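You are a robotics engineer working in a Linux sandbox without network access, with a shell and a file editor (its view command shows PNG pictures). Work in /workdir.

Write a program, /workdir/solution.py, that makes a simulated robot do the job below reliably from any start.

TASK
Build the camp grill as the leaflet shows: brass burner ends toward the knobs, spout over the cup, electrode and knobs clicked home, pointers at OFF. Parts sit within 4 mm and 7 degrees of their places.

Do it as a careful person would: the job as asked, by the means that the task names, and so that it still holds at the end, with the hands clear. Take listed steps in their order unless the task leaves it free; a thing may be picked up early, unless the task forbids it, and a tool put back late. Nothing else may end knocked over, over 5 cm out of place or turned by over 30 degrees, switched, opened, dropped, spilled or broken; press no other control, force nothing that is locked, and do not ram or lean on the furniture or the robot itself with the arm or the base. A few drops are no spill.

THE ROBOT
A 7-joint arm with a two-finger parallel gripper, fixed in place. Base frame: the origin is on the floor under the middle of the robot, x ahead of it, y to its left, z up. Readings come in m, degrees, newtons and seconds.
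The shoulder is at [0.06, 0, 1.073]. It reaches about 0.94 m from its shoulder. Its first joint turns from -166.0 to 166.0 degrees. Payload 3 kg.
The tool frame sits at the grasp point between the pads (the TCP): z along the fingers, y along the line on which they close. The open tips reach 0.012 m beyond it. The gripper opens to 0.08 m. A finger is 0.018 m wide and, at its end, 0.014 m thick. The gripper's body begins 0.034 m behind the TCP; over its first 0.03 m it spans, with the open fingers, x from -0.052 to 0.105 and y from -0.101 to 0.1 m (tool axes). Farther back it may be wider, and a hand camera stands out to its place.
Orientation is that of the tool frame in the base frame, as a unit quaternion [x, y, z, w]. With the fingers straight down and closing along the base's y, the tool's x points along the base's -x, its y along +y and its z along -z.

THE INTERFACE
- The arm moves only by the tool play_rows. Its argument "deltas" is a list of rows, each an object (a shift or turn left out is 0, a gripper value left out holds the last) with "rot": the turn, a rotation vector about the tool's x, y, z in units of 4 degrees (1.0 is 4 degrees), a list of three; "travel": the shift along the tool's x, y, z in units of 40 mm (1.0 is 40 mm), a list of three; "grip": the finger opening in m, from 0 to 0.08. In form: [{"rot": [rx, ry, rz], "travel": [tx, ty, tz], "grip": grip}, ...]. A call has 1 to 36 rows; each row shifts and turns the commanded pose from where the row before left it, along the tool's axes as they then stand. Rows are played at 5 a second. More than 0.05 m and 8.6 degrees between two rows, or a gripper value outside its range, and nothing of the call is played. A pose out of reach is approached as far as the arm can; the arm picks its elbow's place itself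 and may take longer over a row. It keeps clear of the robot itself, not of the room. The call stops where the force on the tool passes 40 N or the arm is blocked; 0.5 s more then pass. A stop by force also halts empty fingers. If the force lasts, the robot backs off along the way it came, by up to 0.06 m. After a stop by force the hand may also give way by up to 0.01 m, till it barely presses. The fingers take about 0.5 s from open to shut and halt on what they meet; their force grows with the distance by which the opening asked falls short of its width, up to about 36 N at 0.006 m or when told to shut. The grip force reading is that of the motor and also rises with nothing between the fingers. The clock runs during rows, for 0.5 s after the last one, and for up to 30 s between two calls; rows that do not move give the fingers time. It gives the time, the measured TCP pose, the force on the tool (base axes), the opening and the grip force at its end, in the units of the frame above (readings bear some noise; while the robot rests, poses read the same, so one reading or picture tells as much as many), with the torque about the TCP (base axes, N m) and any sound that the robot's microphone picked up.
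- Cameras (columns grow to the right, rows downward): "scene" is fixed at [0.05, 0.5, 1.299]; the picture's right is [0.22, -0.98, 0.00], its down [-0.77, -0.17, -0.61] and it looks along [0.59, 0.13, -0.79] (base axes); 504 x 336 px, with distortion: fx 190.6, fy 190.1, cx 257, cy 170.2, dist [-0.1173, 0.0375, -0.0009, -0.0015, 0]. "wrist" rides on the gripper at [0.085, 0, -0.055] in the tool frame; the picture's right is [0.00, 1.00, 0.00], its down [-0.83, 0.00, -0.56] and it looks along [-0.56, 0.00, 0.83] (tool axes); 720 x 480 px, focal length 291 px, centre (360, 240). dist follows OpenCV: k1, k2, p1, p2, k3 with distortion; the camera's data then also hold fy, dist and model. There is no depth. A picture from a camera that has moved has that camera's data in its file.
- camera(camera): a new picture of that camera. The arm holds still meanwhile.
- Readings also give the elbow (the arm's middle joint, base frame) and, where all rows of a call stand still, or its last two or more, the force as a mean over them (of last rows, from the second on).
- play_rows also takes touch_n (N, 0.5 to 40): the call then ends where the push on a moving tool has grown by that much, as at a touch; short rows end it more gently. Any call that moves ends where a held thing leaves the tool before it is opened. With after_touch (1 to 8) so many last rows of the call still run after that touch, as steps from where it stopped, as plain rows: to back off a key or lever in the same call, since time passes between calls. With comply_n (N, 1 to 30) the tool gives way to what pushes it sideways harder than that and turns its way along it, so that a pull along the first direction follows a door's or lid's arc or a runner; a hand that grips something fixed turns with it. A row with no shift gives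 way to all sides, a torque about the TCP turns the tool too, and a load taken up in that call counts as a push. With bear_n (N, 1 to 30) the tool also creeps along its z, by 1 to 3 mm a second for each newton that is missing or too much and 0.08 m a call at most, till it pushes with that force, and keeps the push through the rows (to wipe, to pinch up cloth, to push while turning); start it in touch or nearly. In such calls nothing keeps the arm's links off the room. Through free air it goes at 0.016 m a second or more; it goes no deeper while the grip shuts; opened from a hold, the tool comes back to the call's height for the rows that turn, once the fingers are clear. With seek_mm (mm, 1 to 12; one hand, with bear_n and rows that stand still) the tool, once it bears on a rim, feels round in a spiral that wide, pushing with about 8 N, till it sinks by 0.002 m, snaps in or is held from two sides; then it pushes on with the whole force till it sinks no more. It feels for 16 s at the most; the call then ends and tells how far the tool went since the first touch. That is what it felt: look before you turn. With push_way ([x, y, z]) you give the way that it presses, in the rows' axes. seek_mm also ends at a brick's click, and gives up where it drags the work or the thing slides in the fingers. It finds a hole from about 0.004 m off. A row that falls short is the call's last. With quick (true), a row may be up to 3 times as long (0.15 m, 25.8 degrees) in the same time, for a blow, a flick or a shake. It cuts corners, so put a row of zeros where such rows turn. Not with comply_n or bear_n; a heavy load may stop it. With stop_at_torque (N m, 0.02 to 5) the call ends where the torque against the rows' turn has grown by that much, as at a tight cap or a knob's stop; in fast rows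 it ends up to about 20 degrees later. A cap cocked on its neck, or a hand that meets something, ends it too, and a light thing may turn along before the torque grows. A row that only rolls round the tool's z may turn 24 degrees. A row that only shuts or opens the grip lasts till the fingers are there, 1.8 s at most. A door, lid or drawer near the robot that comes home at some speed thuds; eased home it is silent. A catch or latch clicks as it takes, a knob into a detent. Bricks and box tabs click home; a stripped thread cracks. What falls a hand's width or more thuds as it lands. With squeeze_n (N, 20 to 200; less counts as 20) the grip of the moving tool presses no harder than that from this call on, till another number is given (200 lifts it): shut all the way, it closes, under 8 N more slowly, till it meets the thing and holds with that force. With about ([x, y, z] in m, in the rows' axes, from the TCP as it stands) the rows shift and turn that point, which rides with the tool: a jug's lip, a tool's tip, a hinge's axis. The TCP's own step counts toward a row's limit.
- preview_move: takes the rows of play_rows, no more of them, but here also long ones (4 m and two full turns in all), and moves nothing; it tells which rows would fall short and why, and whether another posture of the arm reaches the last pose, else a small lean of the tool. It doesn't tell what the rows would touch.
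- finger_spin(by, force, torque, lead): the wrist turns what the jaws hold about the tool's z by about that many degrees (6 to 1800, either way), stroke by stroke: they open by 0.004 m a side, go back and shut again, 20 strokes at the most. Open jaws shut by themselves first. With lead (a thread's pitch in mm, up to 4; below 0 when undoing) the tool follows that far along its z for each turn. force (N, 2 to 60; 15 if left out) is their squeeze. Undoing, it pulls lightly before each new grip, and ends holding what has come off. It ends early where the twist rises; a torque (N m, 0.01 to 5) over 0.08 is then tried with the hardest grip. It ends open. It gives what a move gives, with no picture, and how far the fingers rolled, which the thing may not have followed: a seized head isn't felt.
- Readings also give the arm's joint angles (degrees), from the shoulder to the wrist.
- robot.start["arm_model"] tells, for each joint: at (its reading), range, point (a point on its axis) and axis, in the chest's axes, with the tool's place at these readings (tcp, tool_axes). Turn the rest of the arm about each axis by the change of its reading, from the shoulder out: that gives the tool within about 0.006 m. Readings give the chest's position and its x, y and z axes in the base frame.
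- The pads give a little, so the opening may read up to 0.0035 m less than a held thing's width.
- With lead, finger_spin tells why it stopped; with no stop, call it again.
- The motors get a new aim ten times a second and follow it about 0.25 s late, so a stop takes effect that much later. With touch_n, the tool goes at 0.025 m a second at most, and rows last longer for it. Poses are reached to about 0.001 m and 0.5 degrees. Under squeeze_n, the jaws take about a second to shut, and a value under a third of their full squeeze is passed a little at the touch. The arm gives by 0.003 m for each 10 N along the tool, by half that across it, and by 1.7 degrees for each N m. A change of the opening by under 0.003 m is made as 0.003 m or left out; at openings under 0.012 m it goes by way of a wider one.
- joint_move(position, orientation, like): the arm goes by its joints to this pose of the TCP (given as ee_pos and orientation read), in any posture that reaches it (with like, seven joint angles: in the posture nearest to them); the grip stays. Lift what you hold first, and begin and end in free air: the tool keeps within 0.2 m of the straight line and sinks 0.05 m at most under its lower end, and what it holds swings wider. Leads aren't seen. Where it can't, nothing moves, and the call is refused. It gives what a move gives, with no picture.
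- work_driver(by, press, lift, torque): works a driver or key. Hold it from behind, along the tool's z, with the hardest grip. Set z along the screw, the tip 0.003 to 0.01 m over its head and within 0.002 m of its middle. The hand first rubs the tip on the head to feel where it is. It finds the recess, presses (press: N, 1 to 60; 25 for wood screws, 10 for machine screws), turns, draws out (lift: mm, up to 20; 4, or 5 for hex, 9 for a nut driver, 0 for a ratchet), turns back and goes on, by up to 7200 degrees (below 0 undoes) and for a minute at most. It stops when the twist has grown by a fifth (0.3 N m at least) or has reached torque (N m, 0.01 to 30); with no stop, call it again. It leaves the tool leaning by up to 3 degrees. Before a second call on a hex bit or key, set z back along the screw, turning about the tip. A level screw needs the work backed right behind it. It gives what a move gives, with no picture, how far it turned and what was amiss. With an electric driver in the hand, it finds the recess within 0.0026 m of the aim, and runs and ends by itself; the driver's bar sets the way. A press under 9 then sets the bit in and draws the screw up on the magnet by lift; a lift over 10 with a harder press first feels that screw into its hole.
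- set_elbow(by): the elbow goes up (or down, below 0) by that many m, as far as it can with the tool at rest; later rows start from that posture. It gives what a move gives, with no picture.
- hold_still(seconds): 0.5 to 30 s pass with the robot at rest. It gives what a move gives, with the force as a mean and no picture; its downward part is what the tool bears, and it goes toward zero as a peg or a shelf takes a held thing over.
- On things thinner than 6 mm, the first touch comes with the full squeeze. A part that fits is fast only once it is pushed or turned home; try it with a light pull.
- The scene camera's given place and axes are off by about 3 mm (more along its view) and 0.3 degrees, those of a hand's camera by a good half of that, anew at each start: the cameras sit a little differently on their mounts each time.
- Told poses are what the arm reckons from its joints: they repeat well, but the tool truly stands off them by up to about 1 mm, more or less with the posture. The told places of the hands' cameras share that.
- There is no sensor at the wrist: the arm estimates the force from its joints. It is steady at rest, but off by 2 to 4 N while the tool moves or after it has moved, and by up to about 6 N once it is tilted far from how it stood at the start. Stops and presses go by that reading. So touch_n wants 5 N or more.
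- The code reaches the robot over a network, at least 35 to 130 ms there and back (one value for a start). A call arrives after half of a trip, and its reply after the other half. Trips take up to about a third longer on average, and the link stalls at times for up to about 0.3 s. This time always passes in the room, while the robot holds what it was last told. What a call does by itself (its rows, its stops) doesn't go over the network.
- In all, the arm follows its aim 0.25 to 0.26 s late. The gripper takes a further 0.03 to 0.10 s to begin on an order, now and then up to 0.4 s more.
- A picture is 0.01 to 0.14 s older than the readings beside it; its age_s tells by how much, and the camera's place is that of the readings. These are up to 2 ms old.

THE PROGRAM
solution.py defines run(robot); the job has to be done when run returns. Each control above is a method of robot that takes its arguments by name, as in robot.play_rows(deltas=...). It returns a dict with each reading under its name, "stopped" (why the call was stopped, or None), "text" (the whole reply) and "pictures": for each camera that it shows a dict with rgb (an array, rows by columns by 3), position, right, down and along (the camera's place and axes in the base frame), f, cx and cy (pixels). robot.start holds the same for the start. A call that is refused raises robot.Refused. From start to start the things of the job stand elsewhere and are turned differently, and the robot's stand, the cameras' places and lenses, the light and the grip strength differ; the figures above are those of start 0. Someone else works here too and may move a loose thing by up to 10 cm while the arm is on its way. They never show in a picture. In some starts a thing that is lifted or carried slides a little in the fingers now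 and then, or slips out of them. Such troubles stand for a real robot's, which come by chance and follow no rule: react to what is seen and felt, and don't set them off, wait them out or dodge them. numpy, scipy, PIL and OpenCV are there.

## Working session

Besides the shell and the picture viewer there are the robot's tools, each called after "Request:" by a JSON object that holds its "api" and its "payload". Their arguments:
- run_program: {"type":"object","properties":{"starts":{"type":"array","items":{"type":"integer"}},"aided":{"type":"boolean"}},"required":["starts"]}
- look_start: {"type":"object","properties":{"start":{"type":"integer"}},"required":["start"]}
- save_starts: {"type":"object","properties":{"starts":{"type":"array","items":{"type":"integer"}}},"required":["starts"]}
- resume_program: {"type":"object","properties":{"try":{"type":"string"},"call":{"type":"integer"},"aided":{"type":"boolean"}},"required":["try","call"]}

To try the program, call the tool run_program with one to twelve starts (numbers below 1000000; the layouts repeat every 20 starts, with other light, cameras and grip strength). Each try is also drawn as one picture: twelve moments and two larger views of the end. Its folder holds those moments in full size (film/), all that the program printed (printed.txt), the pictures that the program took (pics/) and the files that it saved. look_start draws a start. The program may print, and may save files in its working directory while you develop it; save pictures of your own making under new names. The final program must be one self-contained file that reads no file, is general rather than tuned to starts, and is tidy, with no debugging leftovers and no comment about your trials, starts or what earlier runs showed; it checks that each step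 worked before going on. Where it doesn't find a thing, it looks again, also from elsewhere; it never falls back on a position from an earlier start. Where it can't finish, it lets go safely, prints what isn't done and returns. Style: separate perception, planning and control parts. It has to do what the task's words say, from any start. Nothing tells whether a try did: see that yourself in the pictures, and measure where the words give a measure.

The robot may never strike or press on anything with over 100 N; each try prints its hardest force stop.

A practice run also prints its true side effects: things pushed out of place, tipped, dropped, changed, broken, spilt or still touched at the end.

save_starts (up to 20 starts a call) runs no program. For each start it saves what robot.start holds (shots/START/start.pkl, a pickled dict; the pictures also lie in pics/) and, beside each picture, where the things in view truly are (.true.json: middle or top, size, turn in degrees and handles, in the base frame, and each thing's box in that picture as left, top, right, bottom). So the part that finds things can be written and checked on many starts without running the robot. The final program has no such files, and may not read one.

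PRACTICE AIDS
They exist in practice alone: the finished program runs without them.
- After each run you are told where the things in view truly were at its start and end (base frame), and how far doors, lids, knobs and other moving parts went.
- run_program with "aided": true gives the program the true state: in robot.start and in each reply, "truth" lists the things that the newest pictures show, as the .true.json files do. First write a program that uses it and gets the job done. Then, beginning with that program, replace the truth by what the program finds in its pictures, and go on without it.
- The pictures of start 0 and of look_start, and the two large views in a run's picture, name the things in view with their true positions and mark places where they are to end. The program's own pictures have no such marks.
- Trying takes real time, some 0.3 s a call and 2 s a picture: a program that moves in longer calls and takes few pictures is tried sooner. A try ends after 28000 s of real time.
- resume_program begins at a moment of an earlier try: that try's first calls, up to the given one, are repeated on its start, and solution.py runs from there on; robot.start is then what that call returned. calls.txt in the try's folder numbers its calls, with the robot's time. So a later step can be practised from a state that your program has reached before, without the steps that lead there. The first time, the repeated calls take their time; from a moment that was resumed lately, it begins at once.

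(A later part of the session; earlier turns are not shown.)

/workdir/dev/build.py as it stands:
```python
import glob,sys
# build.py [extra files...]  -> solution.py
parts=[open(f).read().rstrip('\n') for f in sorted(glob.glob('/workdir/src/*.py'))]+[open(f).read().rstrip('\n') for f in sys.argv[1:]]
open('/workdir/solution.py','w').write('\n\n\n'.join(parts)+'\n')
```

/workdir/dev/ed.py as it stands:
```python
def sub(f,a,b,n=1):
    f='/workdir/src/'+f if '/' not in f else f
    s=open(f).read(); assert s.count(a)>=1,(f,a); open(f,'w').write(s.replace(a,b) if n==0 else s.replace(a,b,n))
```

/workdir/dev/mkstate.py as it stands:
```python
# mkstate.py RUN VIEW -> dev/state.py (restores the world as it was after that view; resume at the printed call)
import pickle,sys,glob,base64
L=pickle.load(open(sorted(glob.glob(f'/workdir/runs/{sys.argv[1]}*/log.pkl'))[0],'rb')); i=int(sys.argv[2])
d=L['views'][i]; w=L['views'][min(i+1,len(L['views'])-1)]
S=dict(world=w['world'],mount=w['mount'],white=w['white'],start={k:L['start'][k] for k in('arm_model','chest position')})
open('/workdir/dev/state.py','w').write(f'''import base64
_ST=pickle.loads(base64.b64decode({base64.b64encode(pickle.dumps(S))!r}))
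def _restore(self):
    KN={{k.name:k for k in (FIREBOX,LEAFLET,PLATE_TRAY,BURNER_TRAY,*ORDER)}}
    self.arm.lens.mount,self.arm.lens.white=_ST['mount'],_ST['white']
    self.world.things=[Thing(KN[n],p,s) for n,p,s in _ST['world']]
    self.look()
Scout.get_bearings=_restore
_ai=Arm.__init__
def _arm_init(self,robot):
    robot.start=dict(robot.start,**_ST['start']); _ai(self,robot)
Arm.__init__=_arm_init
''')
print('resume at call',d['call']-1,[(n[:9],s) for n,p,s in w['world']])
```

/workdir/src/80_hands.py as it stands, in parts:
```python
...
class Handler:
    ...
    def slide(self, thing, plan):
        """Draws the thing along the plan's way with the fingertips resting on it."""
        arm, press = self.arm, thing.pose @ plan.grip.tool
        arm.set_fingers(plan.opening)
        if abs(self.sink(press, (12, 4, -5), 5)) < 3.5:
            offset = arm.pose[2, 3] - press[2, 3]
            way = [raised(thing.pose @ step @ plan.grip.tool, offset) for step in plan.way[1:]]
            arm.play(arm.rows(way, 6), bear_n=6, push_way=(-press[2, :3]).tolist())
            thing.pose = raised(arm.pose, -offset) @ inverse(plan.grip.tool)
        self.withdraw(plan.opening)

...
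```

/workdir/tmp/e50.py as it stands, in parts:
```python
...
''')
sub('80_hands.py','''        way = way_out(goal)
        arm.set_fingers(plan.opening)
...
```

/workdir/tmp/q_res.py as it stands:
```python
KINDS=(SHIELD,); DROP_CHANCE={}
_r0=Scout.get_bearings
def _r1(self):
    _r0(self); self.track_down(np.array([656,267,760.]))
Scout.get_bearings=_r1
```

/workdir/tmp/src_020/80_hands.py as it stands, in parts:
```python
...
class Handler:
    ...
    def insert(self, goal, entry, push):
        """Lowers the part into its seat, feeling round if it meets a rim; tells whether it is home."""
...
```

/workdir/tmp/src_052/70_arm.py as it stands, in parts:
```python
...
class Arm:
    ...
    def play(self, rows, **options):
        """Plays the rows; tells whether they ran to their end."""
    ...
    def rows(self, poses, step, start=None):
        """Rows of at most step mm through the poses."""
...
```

```bash
cd /workdir; cat dev/res.sh; echo ----; cat dev/resume*.py 2>/dev/null | head -40; sed -n '245,254p' runs/053_start239/trace.txt | cut -c1-160; sed -n '462,470p' runs/053_start239/calls.txt | cut -c1-150
```

```text
#!/bin/bash
# res.sh RUN VIEW KINDS : build for a resume, with only these kinds to do
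cd /workdir; python3 dev/mkstate.py $1 $2 | cut -c1-22; echo "KINDS=($3,); DROP_CHANCE={}" > tmp/q_res.py
python3 dev/build.py dev/spy.py dev/trace.py dev/state.py tmp/q_res.py dev/drop.py
----
[449|v78] refit long wind guard 0.91 [ 1.4 -0.  -0.   0.  -0.  -0.2] z744.1
[449|v78] plan long wind guard ('0.3 o16.8 w2.8', array([ 0.,  0., 61.]), 'h135', 'p12', None, ('firebox', 0, 0))
[453|v79] refit long wind guard 0.83 [ 0.1 -0.2  0.4  0.   0.   0.1] z744.4
[453|v79] plan long wind guard ('0.3 o16.8 w2.8', array([ 0.,  0., 61.]), 'h135', 'p12', None, ('firebox', 0, 0))
[456|v79] sink 6 err [-0.6  0.3  5.6] [-0.  -0.4 -0.3] F [ 0.8 -1.1 -0.2] None
[458|v79] sink 0 err [0.4 0.3 0.7] [-0.   0.2  0.2] F [ 0.6 -0.7 -0.7] None
[460|v79] closed o2.1 F [1.1 0.3 0.1]
[463|v80] hold 0.86 [ 0.1 -0.   0.1 -0.  -0.2 -0.2] o2.1 F [ 0.5 -0.3 -2.5]
[465|v80] >> a part slipped from the fingers
[465|v80] RECOVER a part slipped from the fingers None [243.9 708.  854.6] stopped in row 5: the held thing left the tool; the commanded pose is now the measure
462 709.9 s hold_still
463 710.0 s camera
464 710.4 s preview_move
465 711.9 s play_rows
466 713.1 s play_rows
467 715.3 s play_rows
468 716.6 s play_rows
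469 716.9 s preview_move
470 719.8 s play_rows
```

```bash
cd /workdir; cat dev/mkstate.py; cat dev/drop.py | head -50; grep -n "camera" runs/053_start239/calls.txt | sed -n '81,86p'
```

```text
# mkstate.py RUN VIEW -> dev/state.py (restores the world as it was after that view; resume at the printed call)
import pickle,sys,glob,base64
L=pickle.load(open(sorted(glob.glob(f'/workdir/runs/{sys.argv[1]}*/log.pkl'))[0],'rb')); i=int(sys.argv[2])
d=L['views'][i]; w=L['views'][min(i+1,len(L['views'])-1)]
S=dict(world=w['world'],mount=w['mount'],white=w['white'],start={k:L['start'][k] for k in('arm_model','chest position')})
open('/workdir/dev/state.py','w').write(f'''import base64
_ST=pickle.loads(base64.b64decode({base64.b64encode(pickle.dumps(S))!r}))
def _restore(self):
    KN={{k.name:k for k in (FIREBOX,LEAFLET,PLATE_TRAY,BURNER_TRAY,*ORDER)}}
    self.arm.lens.mount,self.arm.lens.white=_ST['mount'],_ST['white']
    self.world.things=[Thing(KN[n],p,s) for n,p,s in _ST['world']]
    self.look()
Scout.get_bearings=_restore
_ai=Arm.__init__
def _arm_init(self,robot):
    robot.start=dict(robot.start,**_ST['start']); _ai(self,robot)
Arm.__init__=_arm_init
''')
print('resume at call',d['call']-1,[(n[:9],s) for n,p,s in w['world']])
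# practice only: lets go of a part on purpose, to exercise the recovery
import random, zlib
DROP_CHANCE=globals().get('DROP_CHANCE',{})
MOST_TROUBLES=16
_dropped=set()
_put=Handler.put
def _drop_put(self,place):
    s=self.scout; kind=s.load.kind; key=(kind.name,len(self.world.free_seats(kind)))
    rng=random.Random(zlib.crc32(repr((key,np.round(self.world.one(FIREBOX).pose[:2,3],2).tolist(),globals().get('DROP_SEED',0))).encode()))
    if key not in _dropped and rng.random()<DROP_CHANCE.get(kind.name,0):
        _dropped.add(key); arm=self.arm; goal=self.hover(place); share=rng.choice([0,rng.random(),rng.random(),rng.random(),1.0])
        route=next(r for r in self.planner.routes(arm.pose,arm.joints,goal,s.body(),self.planner.relief()) if arm.can_follow([*r,goal]))
        part=route[:max(1,round(share*len(route)))]
        if share>0: arm.take_route(part,part[-1])
        if globals().get('DROP_ROLL'):
            up=raised(arm.pose,max(0,915-arm.pose[2,3])); arm.move(up)
            sg=np.sign(up[:3,1]@(up[:3,3]*(1,1,0))) or 1
            for a in (DROP_ROLL,DROP_ROLL-15,DROP_ROLL-30):
                g=up@turn(x=-sg*a)
                if arm.can_follow([g]): arm.move(g); break
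            arm._note(arm.robot.play_rows(deltas=[{'grip':0.07}])); arm.rest(1); arm.move(up)
        _say('DROP',kind.name,'%.2f'%share,(arm.pose@s.hold)[:3,3])
        arm._note(arm.robot.play_rows(deltas=[{'grip':min(arm.opening+8,80)/1000}])); arm.rest(1)
        raise Dropped('let go on purpose: '+kind.name)
    return _put(self,place)
Handler.put=_drop_put
# a part that fails again and again is written off, so that the try goes on with the others
MOST_TROUBLES,MOST_MOVES,MOST_WIDE_SEARCHES=24,50,99
_KINDS=globals().get('KINDS',ORDER); _skip={}; _tries={}
_free=World.free_seats
Job.undone=lambda s:[k for k in _KINDS if len(s.world.free_seats(k))>_skip.get(k.name,0)]
_next=Job.next_part
def _next_part(s,kind):
    key=(kind.name,len(s.world.free_seats(kind)),_skip.get(kind.name,0)); _tries[key]=_tries.get(key,0)+1
    if _tries[key]>6 or (_tries[key]>2 and sum("can't be gripped" in l or 'was found' in l for l in _LOG[-40:] if '>> ' in l and kind.name in l)>0):
        _skip[kind.name]=len(s.world.free_seats(kind)); raise Trouble('WRITTEN OFF '+kind.name)
    return _next(s,kind)
Job.next_part=_next_part
463:463 710.0 s camera
472:472 720.9 s camera
476:476 726.9 s camera
481:481 737.2 s camera
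485:485 771.3 s camera
490:490 778.5 s camera
```

```bash
cd /workdir; dev/res.sh 053_start239 88 LONG_GUARD
```

```text
resume at call 502 [('
```

Request:
{"api": "resume_program", "payload": {"try": "053_start239", "call": 502, "aided": true}}

```text
start 239: the program ran to its end; ended at 1102 s after 115 calls; force stops 0; side effects: none; picture: runs/054_start239/film.png
truly, at the start (base frame, m): camp grill firebox middle [0.311, 0.38, 0.781], turned -46.0 degrees; burner tube middle [0.444, 0.062, 0.752], turned -45.0 degrees; flame shield middle [0.523, 0.141, 0.753], turned -45.0 degrees; burner tube middle [0.48, 0.098, 0.752], turned -45.0 degrees; flame shield middle [0.573, 0.191, 0.753], turned -45.0 degrees; long wind guard middle [0.182, 0.712, 0.778], turned -45.0 degrees; short wind guard middle [0.624, 0.27, 0.778], turned -45.0 degrees; short wind guard middle [0.626, 0.216, 0.778], turned -45.0 degrees; small grease cup middle [0.047, 0.455, 0.762], turned -45.0 degrees; small cooking plate middle [0.089, 0.619, 0.759], turned -45.0 degrees; camp grill knob middle [-0.085, 0.587, 0.758], turned -45.0 degrees; camp grill knob middle [-0.039, 0.542, 0.758], turned -45.0 degrees; white spark electrode middle [0.018, 0.516, 0.75], turned 92.0 degrees; camp grill plate tray middle [0.081, 0.612, 0.751], turned -45.0 degrees
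truly, at the end (base frame, m): camp grill firebox middle [0.311, 0.38, 0.781], turned -46.0 degrees; long wind guard middle [0.236, 0.731, 0.749], turned -45.0 degrees; short wind guard middle [0.624, 0.27, 0.778], turned -45.0 degrees; short wind guard middle [0.626, 0.215, 0.778], turned -45.0 degrees; small grease cup middle [0.219, 0.331, 0.787], turned -47.0 degrees; small cooking plate middle [0.299, 0.406, 0.829], turned -46.0 degrees; camp grill knob middle [0.387, 0.262, 0.816], turned -47.0 degrees; camp grill knob middle [0.452, 0.324, 0.816], turned -47.0 degrees; camp grill leaflet middle [0.553, 0.603, 0.873], turned -40.0 degrees; burner tray middle [0.537, 0.155, 0.751], turned -45.0 degrees; camp grill plate tray middle [0.081, 0.611, 0.751], turned -45.0 degrees
long  NOGRIP | long  NOGRIP | WRITTEN OFF long  | grill is built
```

```bash
cd /workdir; cut -c1-200 runs/054_start239/trace.txt | grep -v "refit \(firebox\|burner tray\|leaflet\|knob\|grease\|cooking\|short\)" | head -50; cd dev; OMP_NUM_THREADS=1 python3 mv.py 3 0.7 054_start239:4 054_start239:5 054_start239:6 054_start239:7 054_start239:8 054_start239:9
```

```text
[10|v2] refit plate tray 0.90 [ 0.1 -0.   0.  -0.  -0.   0. ] z740.1
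[10|v2] refit long wind guard 0.80 [ 0.1 -0.   0.  -0.  -0.   0. ] z741.2
[10|v2] plan long wind guard ('12.0 o60.0 w60.0', array([ 0. , 15.1, 29.4]), 'h45', 'p8', 13, None)
[10|v2] hindrance None
[10|v2] plan long wind guard ('12.0 o60.0 w60.0', array([ 0. , 15.1, 29.4]), 'h45', 'p8', 13, None)
[14|v3] refit long wind guard 0.81 [ 0.2  0.2 -0.  -0.   0.  -0. ] z741.4
[14|v3] plan long wind guard ('12.0 o60.0 w60.0', array([ 0. , 15.1, 29.4]), 'h45', 'p8', 13, None)
[18|v4] refit long wind guard 0.83 [-0.  -0.1  0.3 -0.  -0.1 -0. ] z741.4
[18|v4] plan long wind guard ('12.0 o60.0 w60.0', array([ 0. , 15.1, 29.4]), 'h45', 'p8', 13, None)
[22|v4] sink -5 err [ 0.2  0.5 -0. ] [0.1 0.1 0.4] F [ 0.9 -0.8  1.6] stopped in row 7: the force on
[26|v4] plan long wind guard None
[26|v4] >> the long wind guard can't be gripped where it lies
[26|v4] RECOVER the long wind guard can't be gripped where it lies None [255.2 749.6 810.9] None
[43|v7] refit plate tray 0.53 [ 0.1  0.1 -0.1 -0.  -0.   0. ] z740.0
[43|v7] stray long wind guard [('0.82', array([219.5, 714.3, 754.7]), '-45 67'), ('0.53', array([174.3, 667.9, 774.9]), '-45 104')] TRUE [([0.219, 0.714, 0.754], -45.0, 68), ([0.624, 0.27, 0.778], -45
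[43|v7] refit long wind guard 0.72 [-0.1 -3.3 41.3 -0.4 -0.1 -0. ] z741.3
[51|v9] refit plate tray 0.90 [-0.2  0.   0.   0.   0.  -0. ] z740.0
[51|v9] refit long wind guard 0.84 [-0.3 -0.1 -0.4  0.   0.   0. ] z741.1
[51|v9] plan long wind guard ('11.7 o60.0 w60.0', array([ 0. , 15.1, 29.4]), 'h-135', 'p8', 13, None)
[51|v9] hindrance None
[51|v9] plan long wind guard ('11.7 o60.0 w60.0', array([ 0. , 15.1, 29.4]), 'h-135', 'p8', 13, None)
[56|v10] refit long wind guard 0.92 [-0.1 -0.9  0.5  0.  -0.1 -0. ] z740.4
[56|v10] plan long wind guard ('11.7 o60.0 w60.0', array([ 0. , 15.1, 29.4]), 'h-135', 'p8', 13, None)
[60|v11] refit long wind guard 0.80 [ 0.   0.   0.   0.1 -0.  -0. ] z740.5
[60|v11] plan long wind guard ('12.0 o60.0 w60.0', array([ 0. , 15.1, 29.4]), 'h-135', 'p8', 13, None)
[64|v11] sink -5 err [-0.5  0.2  0.9] [-0.1 -0.   0.3] F [ 0.4 -0.3  0.4] stopped in row 6: the force on
[68|v11] plan long wind guard None
[68|v11] >> the long wind guard can't be gripped where it lies
[68|v11] RECOVER the long wind guard can't be gripped where it lies None [256.2 749.9 815.2] None
[86|v14] refit plate tray 0.69 [-0.1 -0.3 -0.1  0.  -0.   0. ] z740.0
[86|v14] stray long wind guard [('0.81', array([236.6, 731.6, 748.5]), '-45 78'), ('0.05', array([292.1, 770.8, 747.9]), '135 84')] TRUE [([0.236, 0.731, 0.749], -45.0, 77), ([0.624, 0.27, 0.778], -45
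[86|v14] refit long wind guard 0.71 [-1.   4.2 16.2 11.3 -0.5  0.3] z741.5
[86|v14] >> WRITTEN OFF long wind guard
[86|v14] RECOVER WRITTEN OFF long wind guard None [231.6 751.4 886.3] None
[103|v17] refit plate tray 0.82 [ 0.1  0.   0.  -0.  -0.   0. ] z740.0
[103|v17] refit long wind guard 0.82 [ 0.   0.2 -0.1 -0.   0.3  0. ] z741.6
[115|v20] refit plate tray 0.79 [ 0.  -0.3 -0.  -0.   0.  -0. ] z740.0
[115|v20] refit long wind guard 0.87 [ 0.4  0.1  0.1 -0.  -0.3 -0.1] z741.8
[115|v20] >> the grill is built
[115|v20] cpu 150
```

View /workdir/tmp/a.png

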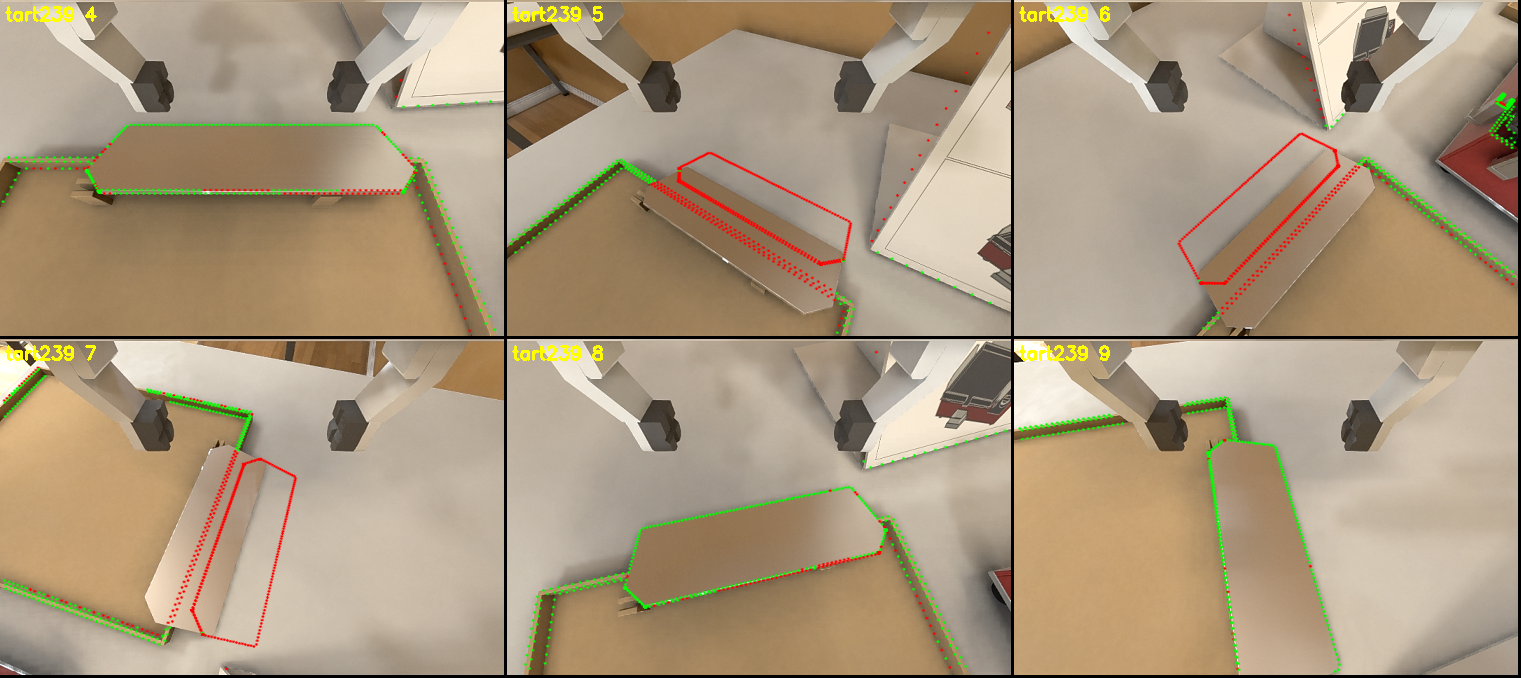

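```bash
cd /workdir; python3 - <<'E'
import sys; sys.path.insert(0,'/workdir/dev')
from ed import sub
sub('80_hands.py','''            arm.play(arm.rows(way, 6), bear_n=6, push_way=(-press[2, :3]).tolist())
''','''            arm.play([{}] * 5 + arm.rows(way, 3.5), bear_n=6, push_way=(-press[2, :3]).tolist())
''')
E
cat src/70_arm.py | sed -n 15,97p; python3 dev/build.py dev/spy.py dev/trace.py dev/state.py
```

```text
    return {"travel": (twist[:3] / 40).tolist(), "rot": (twist[3:] / 4).tolist()}


class Arm:
    """Moves the tool along poses, works the fingers and takes pictures."""

    def __init__(self, robot):
        self.robot = robot
        self.kinematics = Kinematics(robot.start["arm_model"], robot.start["chest position"])
        self.lens = Lens()
        self.camera_offsets = []
        self.clicks = 0
        self._note(robot.start)

    def _note(self, reply):
        self.reply = reply
        rotation = Rotation.from_quat(reply["orientation"]).as_matrix()
        self.pose = frame(rotation, 1000 * np.array(reply["ee_pos"]))
        self.joints = np.array(reply["joint angles"], float)
        self.opening = 1000 * reply["gripper_width"]
        self.force = np.array(reply["contact_force"], float)
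        self.stopped = reply["stopped"]
        self.clicks += any(sound in str(reply.get("heard")) for sound in ("click", "snap"))

    def play(self, rows, **options):
        """Plays the rows; tells whether they ran to their end."""
        for first in range(0, len(rows), 36):
            self._note(self.robot.play_rows(deltas=rows[first:first + 36], **options))
            if "left the tool" in str(self.stopped):
                raise Dropped("a part slipped from the fingers")
            if self.stopped:
                return False
        return True

    def rows(self, poses, step, start=None):
        """Rows of at most step mm through the poses."""
        rows, last = [], self.pose if start is None else start
        for pose in poses:
            distance, angle = gap(last, pose)
            count = int(max(distance / step, angle / 8.3)) + 1
            between = [blend(last, pose, k / count) for k in range(count + 1)]
            rows += [row_between(a, b) for a, b in zip(between[:-1], between[1:])]
            last = pose
        return rows

    def move(self, pose, step=20.0, **options):
        return self.play(self.rows([pose], step), **options)

    def can_follow(self, poses):
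        rows = [row_between(a, b) for a, b in zip([self.pose, *poses], poses)]
        return "row" not in str(self.robot.preview_move(deltas=rows).get("would fall short"))

    def take_route(self, route, goal):
        """Up to the route, along it and down to the goal, with a pause at each corner."""
        rise, fall = (abs(a[2, 3] - b[2, 3]) > 3 for a, b in ((self.pose, route[0]), (route[-1], goal)))
        return self.play(self.rows(route[:1], 18) + [{}] * int(rise) + self.rows(route[1:], 35, route[0])
                         + [{}] * int(fall) + self.rows([goal], 18, route[-1]))

    def raise_elbow(self):
        self._note(self.robot.set_elbow(by=0.25))

    def take_usual_posture(self):
        """Comes back to the tool's present pose by way of the joints."""
        like = self.kinematics.solve([self.pose])[0][0].tolist()
        position, orientation = self.reply["ee_pos"], self.reply["orientation"]
        self._note(self.robot.joint_move(position=position, orientation=orientation, like=like))

    def set_fingers(self, opening, **options):
        self.play([{"grip": float(np.clip(opening, 0, 80)) / 1000}], **options)

    def rest(self, seconds=0.5):
        self._note(self.robot.hold_still(seconds=seconds))

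    def look(self):
        """A wrist picture. Its camera data tell the tool's pose more finely than the readings."""
        self.rest()
        picture = self.robot.camera(camera="wrist")["pictures"]["wrist"]
        axes = np.array([picture["right"], picture["down"], picture["along"]]).T
        camera = frame(Rotation.from_matrix(axes).as_matrix(), 1000 * np.array(picture["position"]))
        tool = camera @ inverse(NOMINAL_MOUNT)
        self.camera_offsets.append(tool[:3, 3] - self.pose[:3, 3])
        self.pose = shift(*-np.mean(self.camera_offsets, 0)) @ tool
        return View(picture, self.pose, self.opening, self.lens)
```

```bash
cd /workdir; sed -i 's/arm.rows(way, 3.5), bear_n=6/arm.rows(way, 3), bear_n=6/' src/80_hands.py; python3 dev/build.py dev/spy.py dev/trace.py dev/state.py
```

```text
(no output)
```

Request:
{"api": "resume_program", "payload": {"try": "053_start239", "call": 502, "aided": true}}

```text
start 239: the program ran to its end; ended at 1501 s after 337 calls; force stops 0; side effects: none; picture: runs/055_start239/film.png
truly, at the start (base frame, m): camp grill firebox middle [0.311, 0.38, 0.781], turned -46.0 degrees; burner tube middle [0.444, 0.062, 0.752], turned -45.0 degrees; flame shield middle [0.523, 0.141, 0.753], turned -45.0 degrees; burner tube middle [0.48, 0.098, 0.752], turned -45.0 degrees; flame shield middle [0.573, 0.191, 0.753], turned -45.0 degrees; long wind guard middle [0.182, 0.712, 0.778], turned -45.0 degrees; short wind guard middle [0.624, 0.27, 0.778], turned -45.0 degrees; short wind guard middle [0.626, 0.216, 0.778], turned -45.0 degrees; small grease cup middle [0.047, 0.455, 0.762], turned -45.0 degrees; small cooking plate middle [0.089, 0.619, 0.759], turned -45.0 degrees;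 camp grill knob middle [-0.085, 0.587, 0.758], turned -45.0 degrees; camp grill knob middle [-0.039, 0.542, 0.758], turned -45.0 degrees; white spark electrode middle [0.018, 0.516, 0.75], turned 92.0 degrees; camp grill plate tray middle [0.081, 0.612, 0.751], turned -45.0 degrees
truly, at the end (base frame, m): camp grill firebox middle [0.311, 0.381, 0.781], turned -47.0 degrees; long wind guard middle [0.376, 0.48, 0.834], turned 133.0 degrees; short wind guard middle [0.394, 0.32, 0.834], turned 44.0 degrees; short wind guard middle [0.218, 0.506, 0.834], turned 43.0 degrees; small grease cup middle [0.219, 0.332, 0.787], turned -47.0 degrees; small cooking plate middle [0.3, 0.408, 0.829], turned -47.0 degrees; camp grill knob middle [0.386, 0.262, 0.816], turned -47.0 degrees; camp grill knob middle [0.452, 0.324, 0.816], turned -47.0 degrees; camp grill leaflet middle [0.553, 0.603, 0.873], turned -40.0 degrees; burner tray middle [0.537, 0.155, 0.751], turned -45.0 degrees; camp grill plate tray middle [0.083, 0.613, 0.751], turned -45.0 degrees
long  NOGRIP | long  did not come between fingers | a part slipped from fingers | long  down | grill is built
```

```bash
cd /workdir; cut -c1-200 runs/055_start239/trace.txt | grep -v "refit \(firebox\|burner tray\|leaflet\|knob\|grease\|cooking\|short\)" | grep -v "\] q \[" | sed -n '9,62p'; tail -1 runs/055_start239/trace.txt
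```

```text
[18|v4] plan long wind guard ('12.0 o60.0 w60.0', array([ 0. , 15.1, 29.4]), 'h45', 'p9', 13, None)
[22|v4] sink -5 err [-0.1 -0.1  0.1] [-0.   0.  -0.1] F [ 0.6 -1.7  1.4] stopped in row 7: the force on
[26|v4] plan long wind guard None
[26|v4] >> the long wind guard can't be gripped where it lies
[26|v4] RECOVER the long wind guard can't be gripped where it lies None [253.8 749.  813.3] None
[43|v7] refit plate tray 0.55 [ 0.2 -0.1  0.  -0.   0.   0. ] z740.0
[43|v7] stray long wind guard [('0.85', array([228.3, 722.6, 751. ]), '-45 73'), ('0.47', array([185. , 671.8, 765.4]), '-45 101')] TRUE [([0.228, 0.722, 0.75], -45.0, 74), ([0.624, 0.27, 0.778], -45.
[43|v7] refit long wind guard 0.75 [-0.4  0.5 26.8  6.5  0.2 -0.1] z741.1
[53|v9] refit plate tray 0.87 [-0.1 -0.1 -0.   0.  -0.   0. ] z740.0
[53|v9] refit long wind guard 0.82 [-0.4  0.2  0.1  0.  -0.   0. ] z741.3
[53|v9] plan long wind guard ('8.8 o80.4 w66.4', array([ 0. ,  3.8, 35.9]), 'h135', 'p3', None, ('firebox', None, 90))
[53|v9] hindrance None
[53|v9] plan long wind guard ('8.8 o80.4 w66.4', array([ 0. ,  3.8, 35.9]), 'h135', 'p3', None, ('firebox', None, 90))
[57|v10] refit long wind guard 0.82 [ 0.4  0.  -0.5  0.  -0.   0. ] z741.2
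[57|v10] plan long wind guard ('8.8 o80.4 w66.4', array([ 0. ,  3.8, 35.9]), 'h135', 'p3', None, ('firebox', None, 90))
[61|v11] refit long wind guard 0.75 [ 0.1  0.2  0.4 -0.  -0.   0. ] z741.5
[61|v11] plan long wind guard ('8.8 o80.4 w66.4', array([ 0. ,  3.8, 35.9]), 'h135', 'p3', None, ('firebox', None, 90))
[64|v11] sink 6 err [0.6 0.1 5.3] [ 0.  -0.  -0.1] F [0.7 0.  0.5] None
[65|v11] sink -4 err [ 0.2  0.2 -0.6] [0.4 0.  0. ] F [ 1.  -1.1  4.2] None
[68|v11] >> the long wind guard did not come between the fingers
[68|v11] RECOVER the long wind guard did not come between the fingers None [229.  727.2 771.3] None
[84|v14] refit plate tray 0.80 [ 0.3  2.3 -0.   0.  -0.  -0. ] z740.0
[84|v14] stray long wind guard [('0.82', array([241.4, 742.1, 741.4]), '-46 89'), ('0.14', array([160.3, 725.6, 749.2]), '136 84')] TRUE [([0.241, 0.742, 0.741], -46.0, 90), ([0.624, 0.27, 0.778], -45
[84|v14] refit long wind guard 0.72 [ -4.    6.5 -23.4  16.1  -0.9   0.2] z740.9
[92|v16] refit plate tray 0.87 [ 0.2 -0.  -0.1 -0.  -0.   0. ] z739.9
[92|v16] refit long wind guard 0.82 [ 0.1 -0.   0.   0.   0.1 -0. ] z740.9
[92|v16] plan long wind guard ('5.0 o60.0 w60.0', array([-0. , 13.4, 34. ]), 'h44', 'p1', 6, None)
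[92|v16] hindrance None
[92|v16] plan long wind guard ('5.0 o60.0 w60.0', array([-0. , 13.4, 34. ]), 'h44', 'p1', 6, None)
[96|v17] refit long wind guard 0.83 [ 0.   0.1 -0.1  0.  -0.3  0. ] z741.0
[96|v17] plan long wind guard ('5.0 o60.0 w60.0', array([-0. , 13.4, 34. ]), 'h44', 'p1', 6, None)
[100|v18] refit long wind guard 0.84 [-0.   0.1 -0.1  0.   0.1  0. ] z741.1
[100|v18] plan long wind guard ('5.0 o60.0 w60.0', array([-0. , 13.4, 34. ]), 'h44', 'p1', 6, None)
[104|v18] sink -5 err [-0.  -0.7  0.5] [-0.  -0.1  0.1] F [ 1.7 -0.9  0. ] stopped in row 5: the force on
[108|v18] plan long wind guard ('7.2 o82.0 w68.0', array([ 0. , 12.4, 34. ]), 'h134', 'p1', None, ('firebox', None, 90))
[112|v19] refit long wind guard 0.87 [-0.2  0.1  1.1  0.  -0.  -0. ] z740.7
[112|v19] plan long wind guard ('7.1 o82.0 w68.0', array([ 0. , 12.4, 34. ]), 'h134', 'p1', None, ('firebox', None, 90))
[116|v20] refit long wind guard 0.75 [ 0.   0.1  0.2 -0.   0.1 -0. ] z740.8
[116|v20] plan long wind guard ('7.1 o82.0 w68.0', array([ 0. , 12.4, 34. ]), 'h134', 'p1', None, ('firebox', None, 90))
[119|v20] sink 6 err [ 0. -0.  6.] [0.  0.  0.3] F [ 0.4 -1.1 -0.3] None
[120|v20] sink -4 err [ 0.2  0.2 -0.4] [-0.1  0.1  0.1] F [-0.1 -0.3  1.2] stopped in row 7: the force on
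[122|v20] closed o67.2 F [-0.1 -0.5  1.6]
[123|v20] >> a part slipped from the fingers
[123|v20] RECOVER a part slipped from the fingers None [257.3 759.5 761.7] stopped in row 3: the held thing left the tool; the commanded pose is now the measured one
[139|v23] stray long wind guard [('0.85', array([252.2, 754.4, 740.9]), '-46 89'), ('0.24', array([ 65.4, 689.9, 761.9]), '47 136'), ('0.22', array([ 64.9, 752.3, 767.9]), '-112 55')] TRUE [([0.252, 0
[153|v26] stray long wind guard [('0.77', array([252.4, 754.5, 741.3]), '-46 90')] TRUE [([0.252, 0.754, 0.741], -46.0, 90), ([0.624, 0.27, 0.778], -45.0, 0), ([0.626, 0.215, 0.778], -45.0, 0)]
[153|v26] refit plate tray 0.81 [-0.  0.  0.  0.  0.  0.] z739.9
[153|v26] refit long wind guard 0.86 [-0.1 -0.3  0.3 -0.   0.   0. ] z741.1
[161|v28] refit plate tray 0.91 [ 0.3  0.  -0.1 -0.  -0.   0. ] z739.7
[161|v28] refit long wind guard 0.74 [-0.1 -0.1 -0.2  0.  -0.   0. ] z741.0
[161|v28] plan long wind guard ('8.0 o77.0 w68.0', array([ 0. , 12.4, 34. ]), 'h134', 'p0', None, ('firebox', None, 90))
[161|v28] hindrance None
[161|v28] plan long wind guard ('8.0 o77.0 w68.0', array([ 0. , 12.4, 34. ]), 'h134', 'p0', None, ('firebox', None, 90))
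[165|v29] refit long wind guard 0.89 [ 0.2  0.1 -0.5  0.  -0.1 -0. ] z741.0
[337|v62] cpu 275
```

```bash
cd /workdir; cp -r src tmp/src_056; python3 dev/build.py; python3 dev/lint.py; grep -n -i "truth\|pickle\|open(\|spy\|_say\|trial\|start [0-9]\|debug" solution.py | head; sed -n 1,22p solution.py; md5sum solution.py
```

```text
unknown attrs set()
long lines 0 lines 2694
"""Builds the camp grill with the wrist camera's help.

Order of work, as on the leaflet: electrode, burners, flame shields, grease cup,
knobs, cooking plate, wind guards.
"""

from contextlib import suppress
from copy import copy
from dataclasses import dataclass, replace
from functools import cached_property
from itertools import product

import cv2
import numpy as np
from scipy.ndimage import minimum_filter, minimum_filter1d
from scipy.spatial import ConvexHull
from scipy.spatial.transform import Rotation


# ----------------------------------------------------------------------------
# Geometry: poses are 4 x 4 matrices, lengths are in mm and angles in degrees
# ----------------------------------------------------------------------------
6ecfc72960d51ebf4fa78c613f417363  solution.py
```

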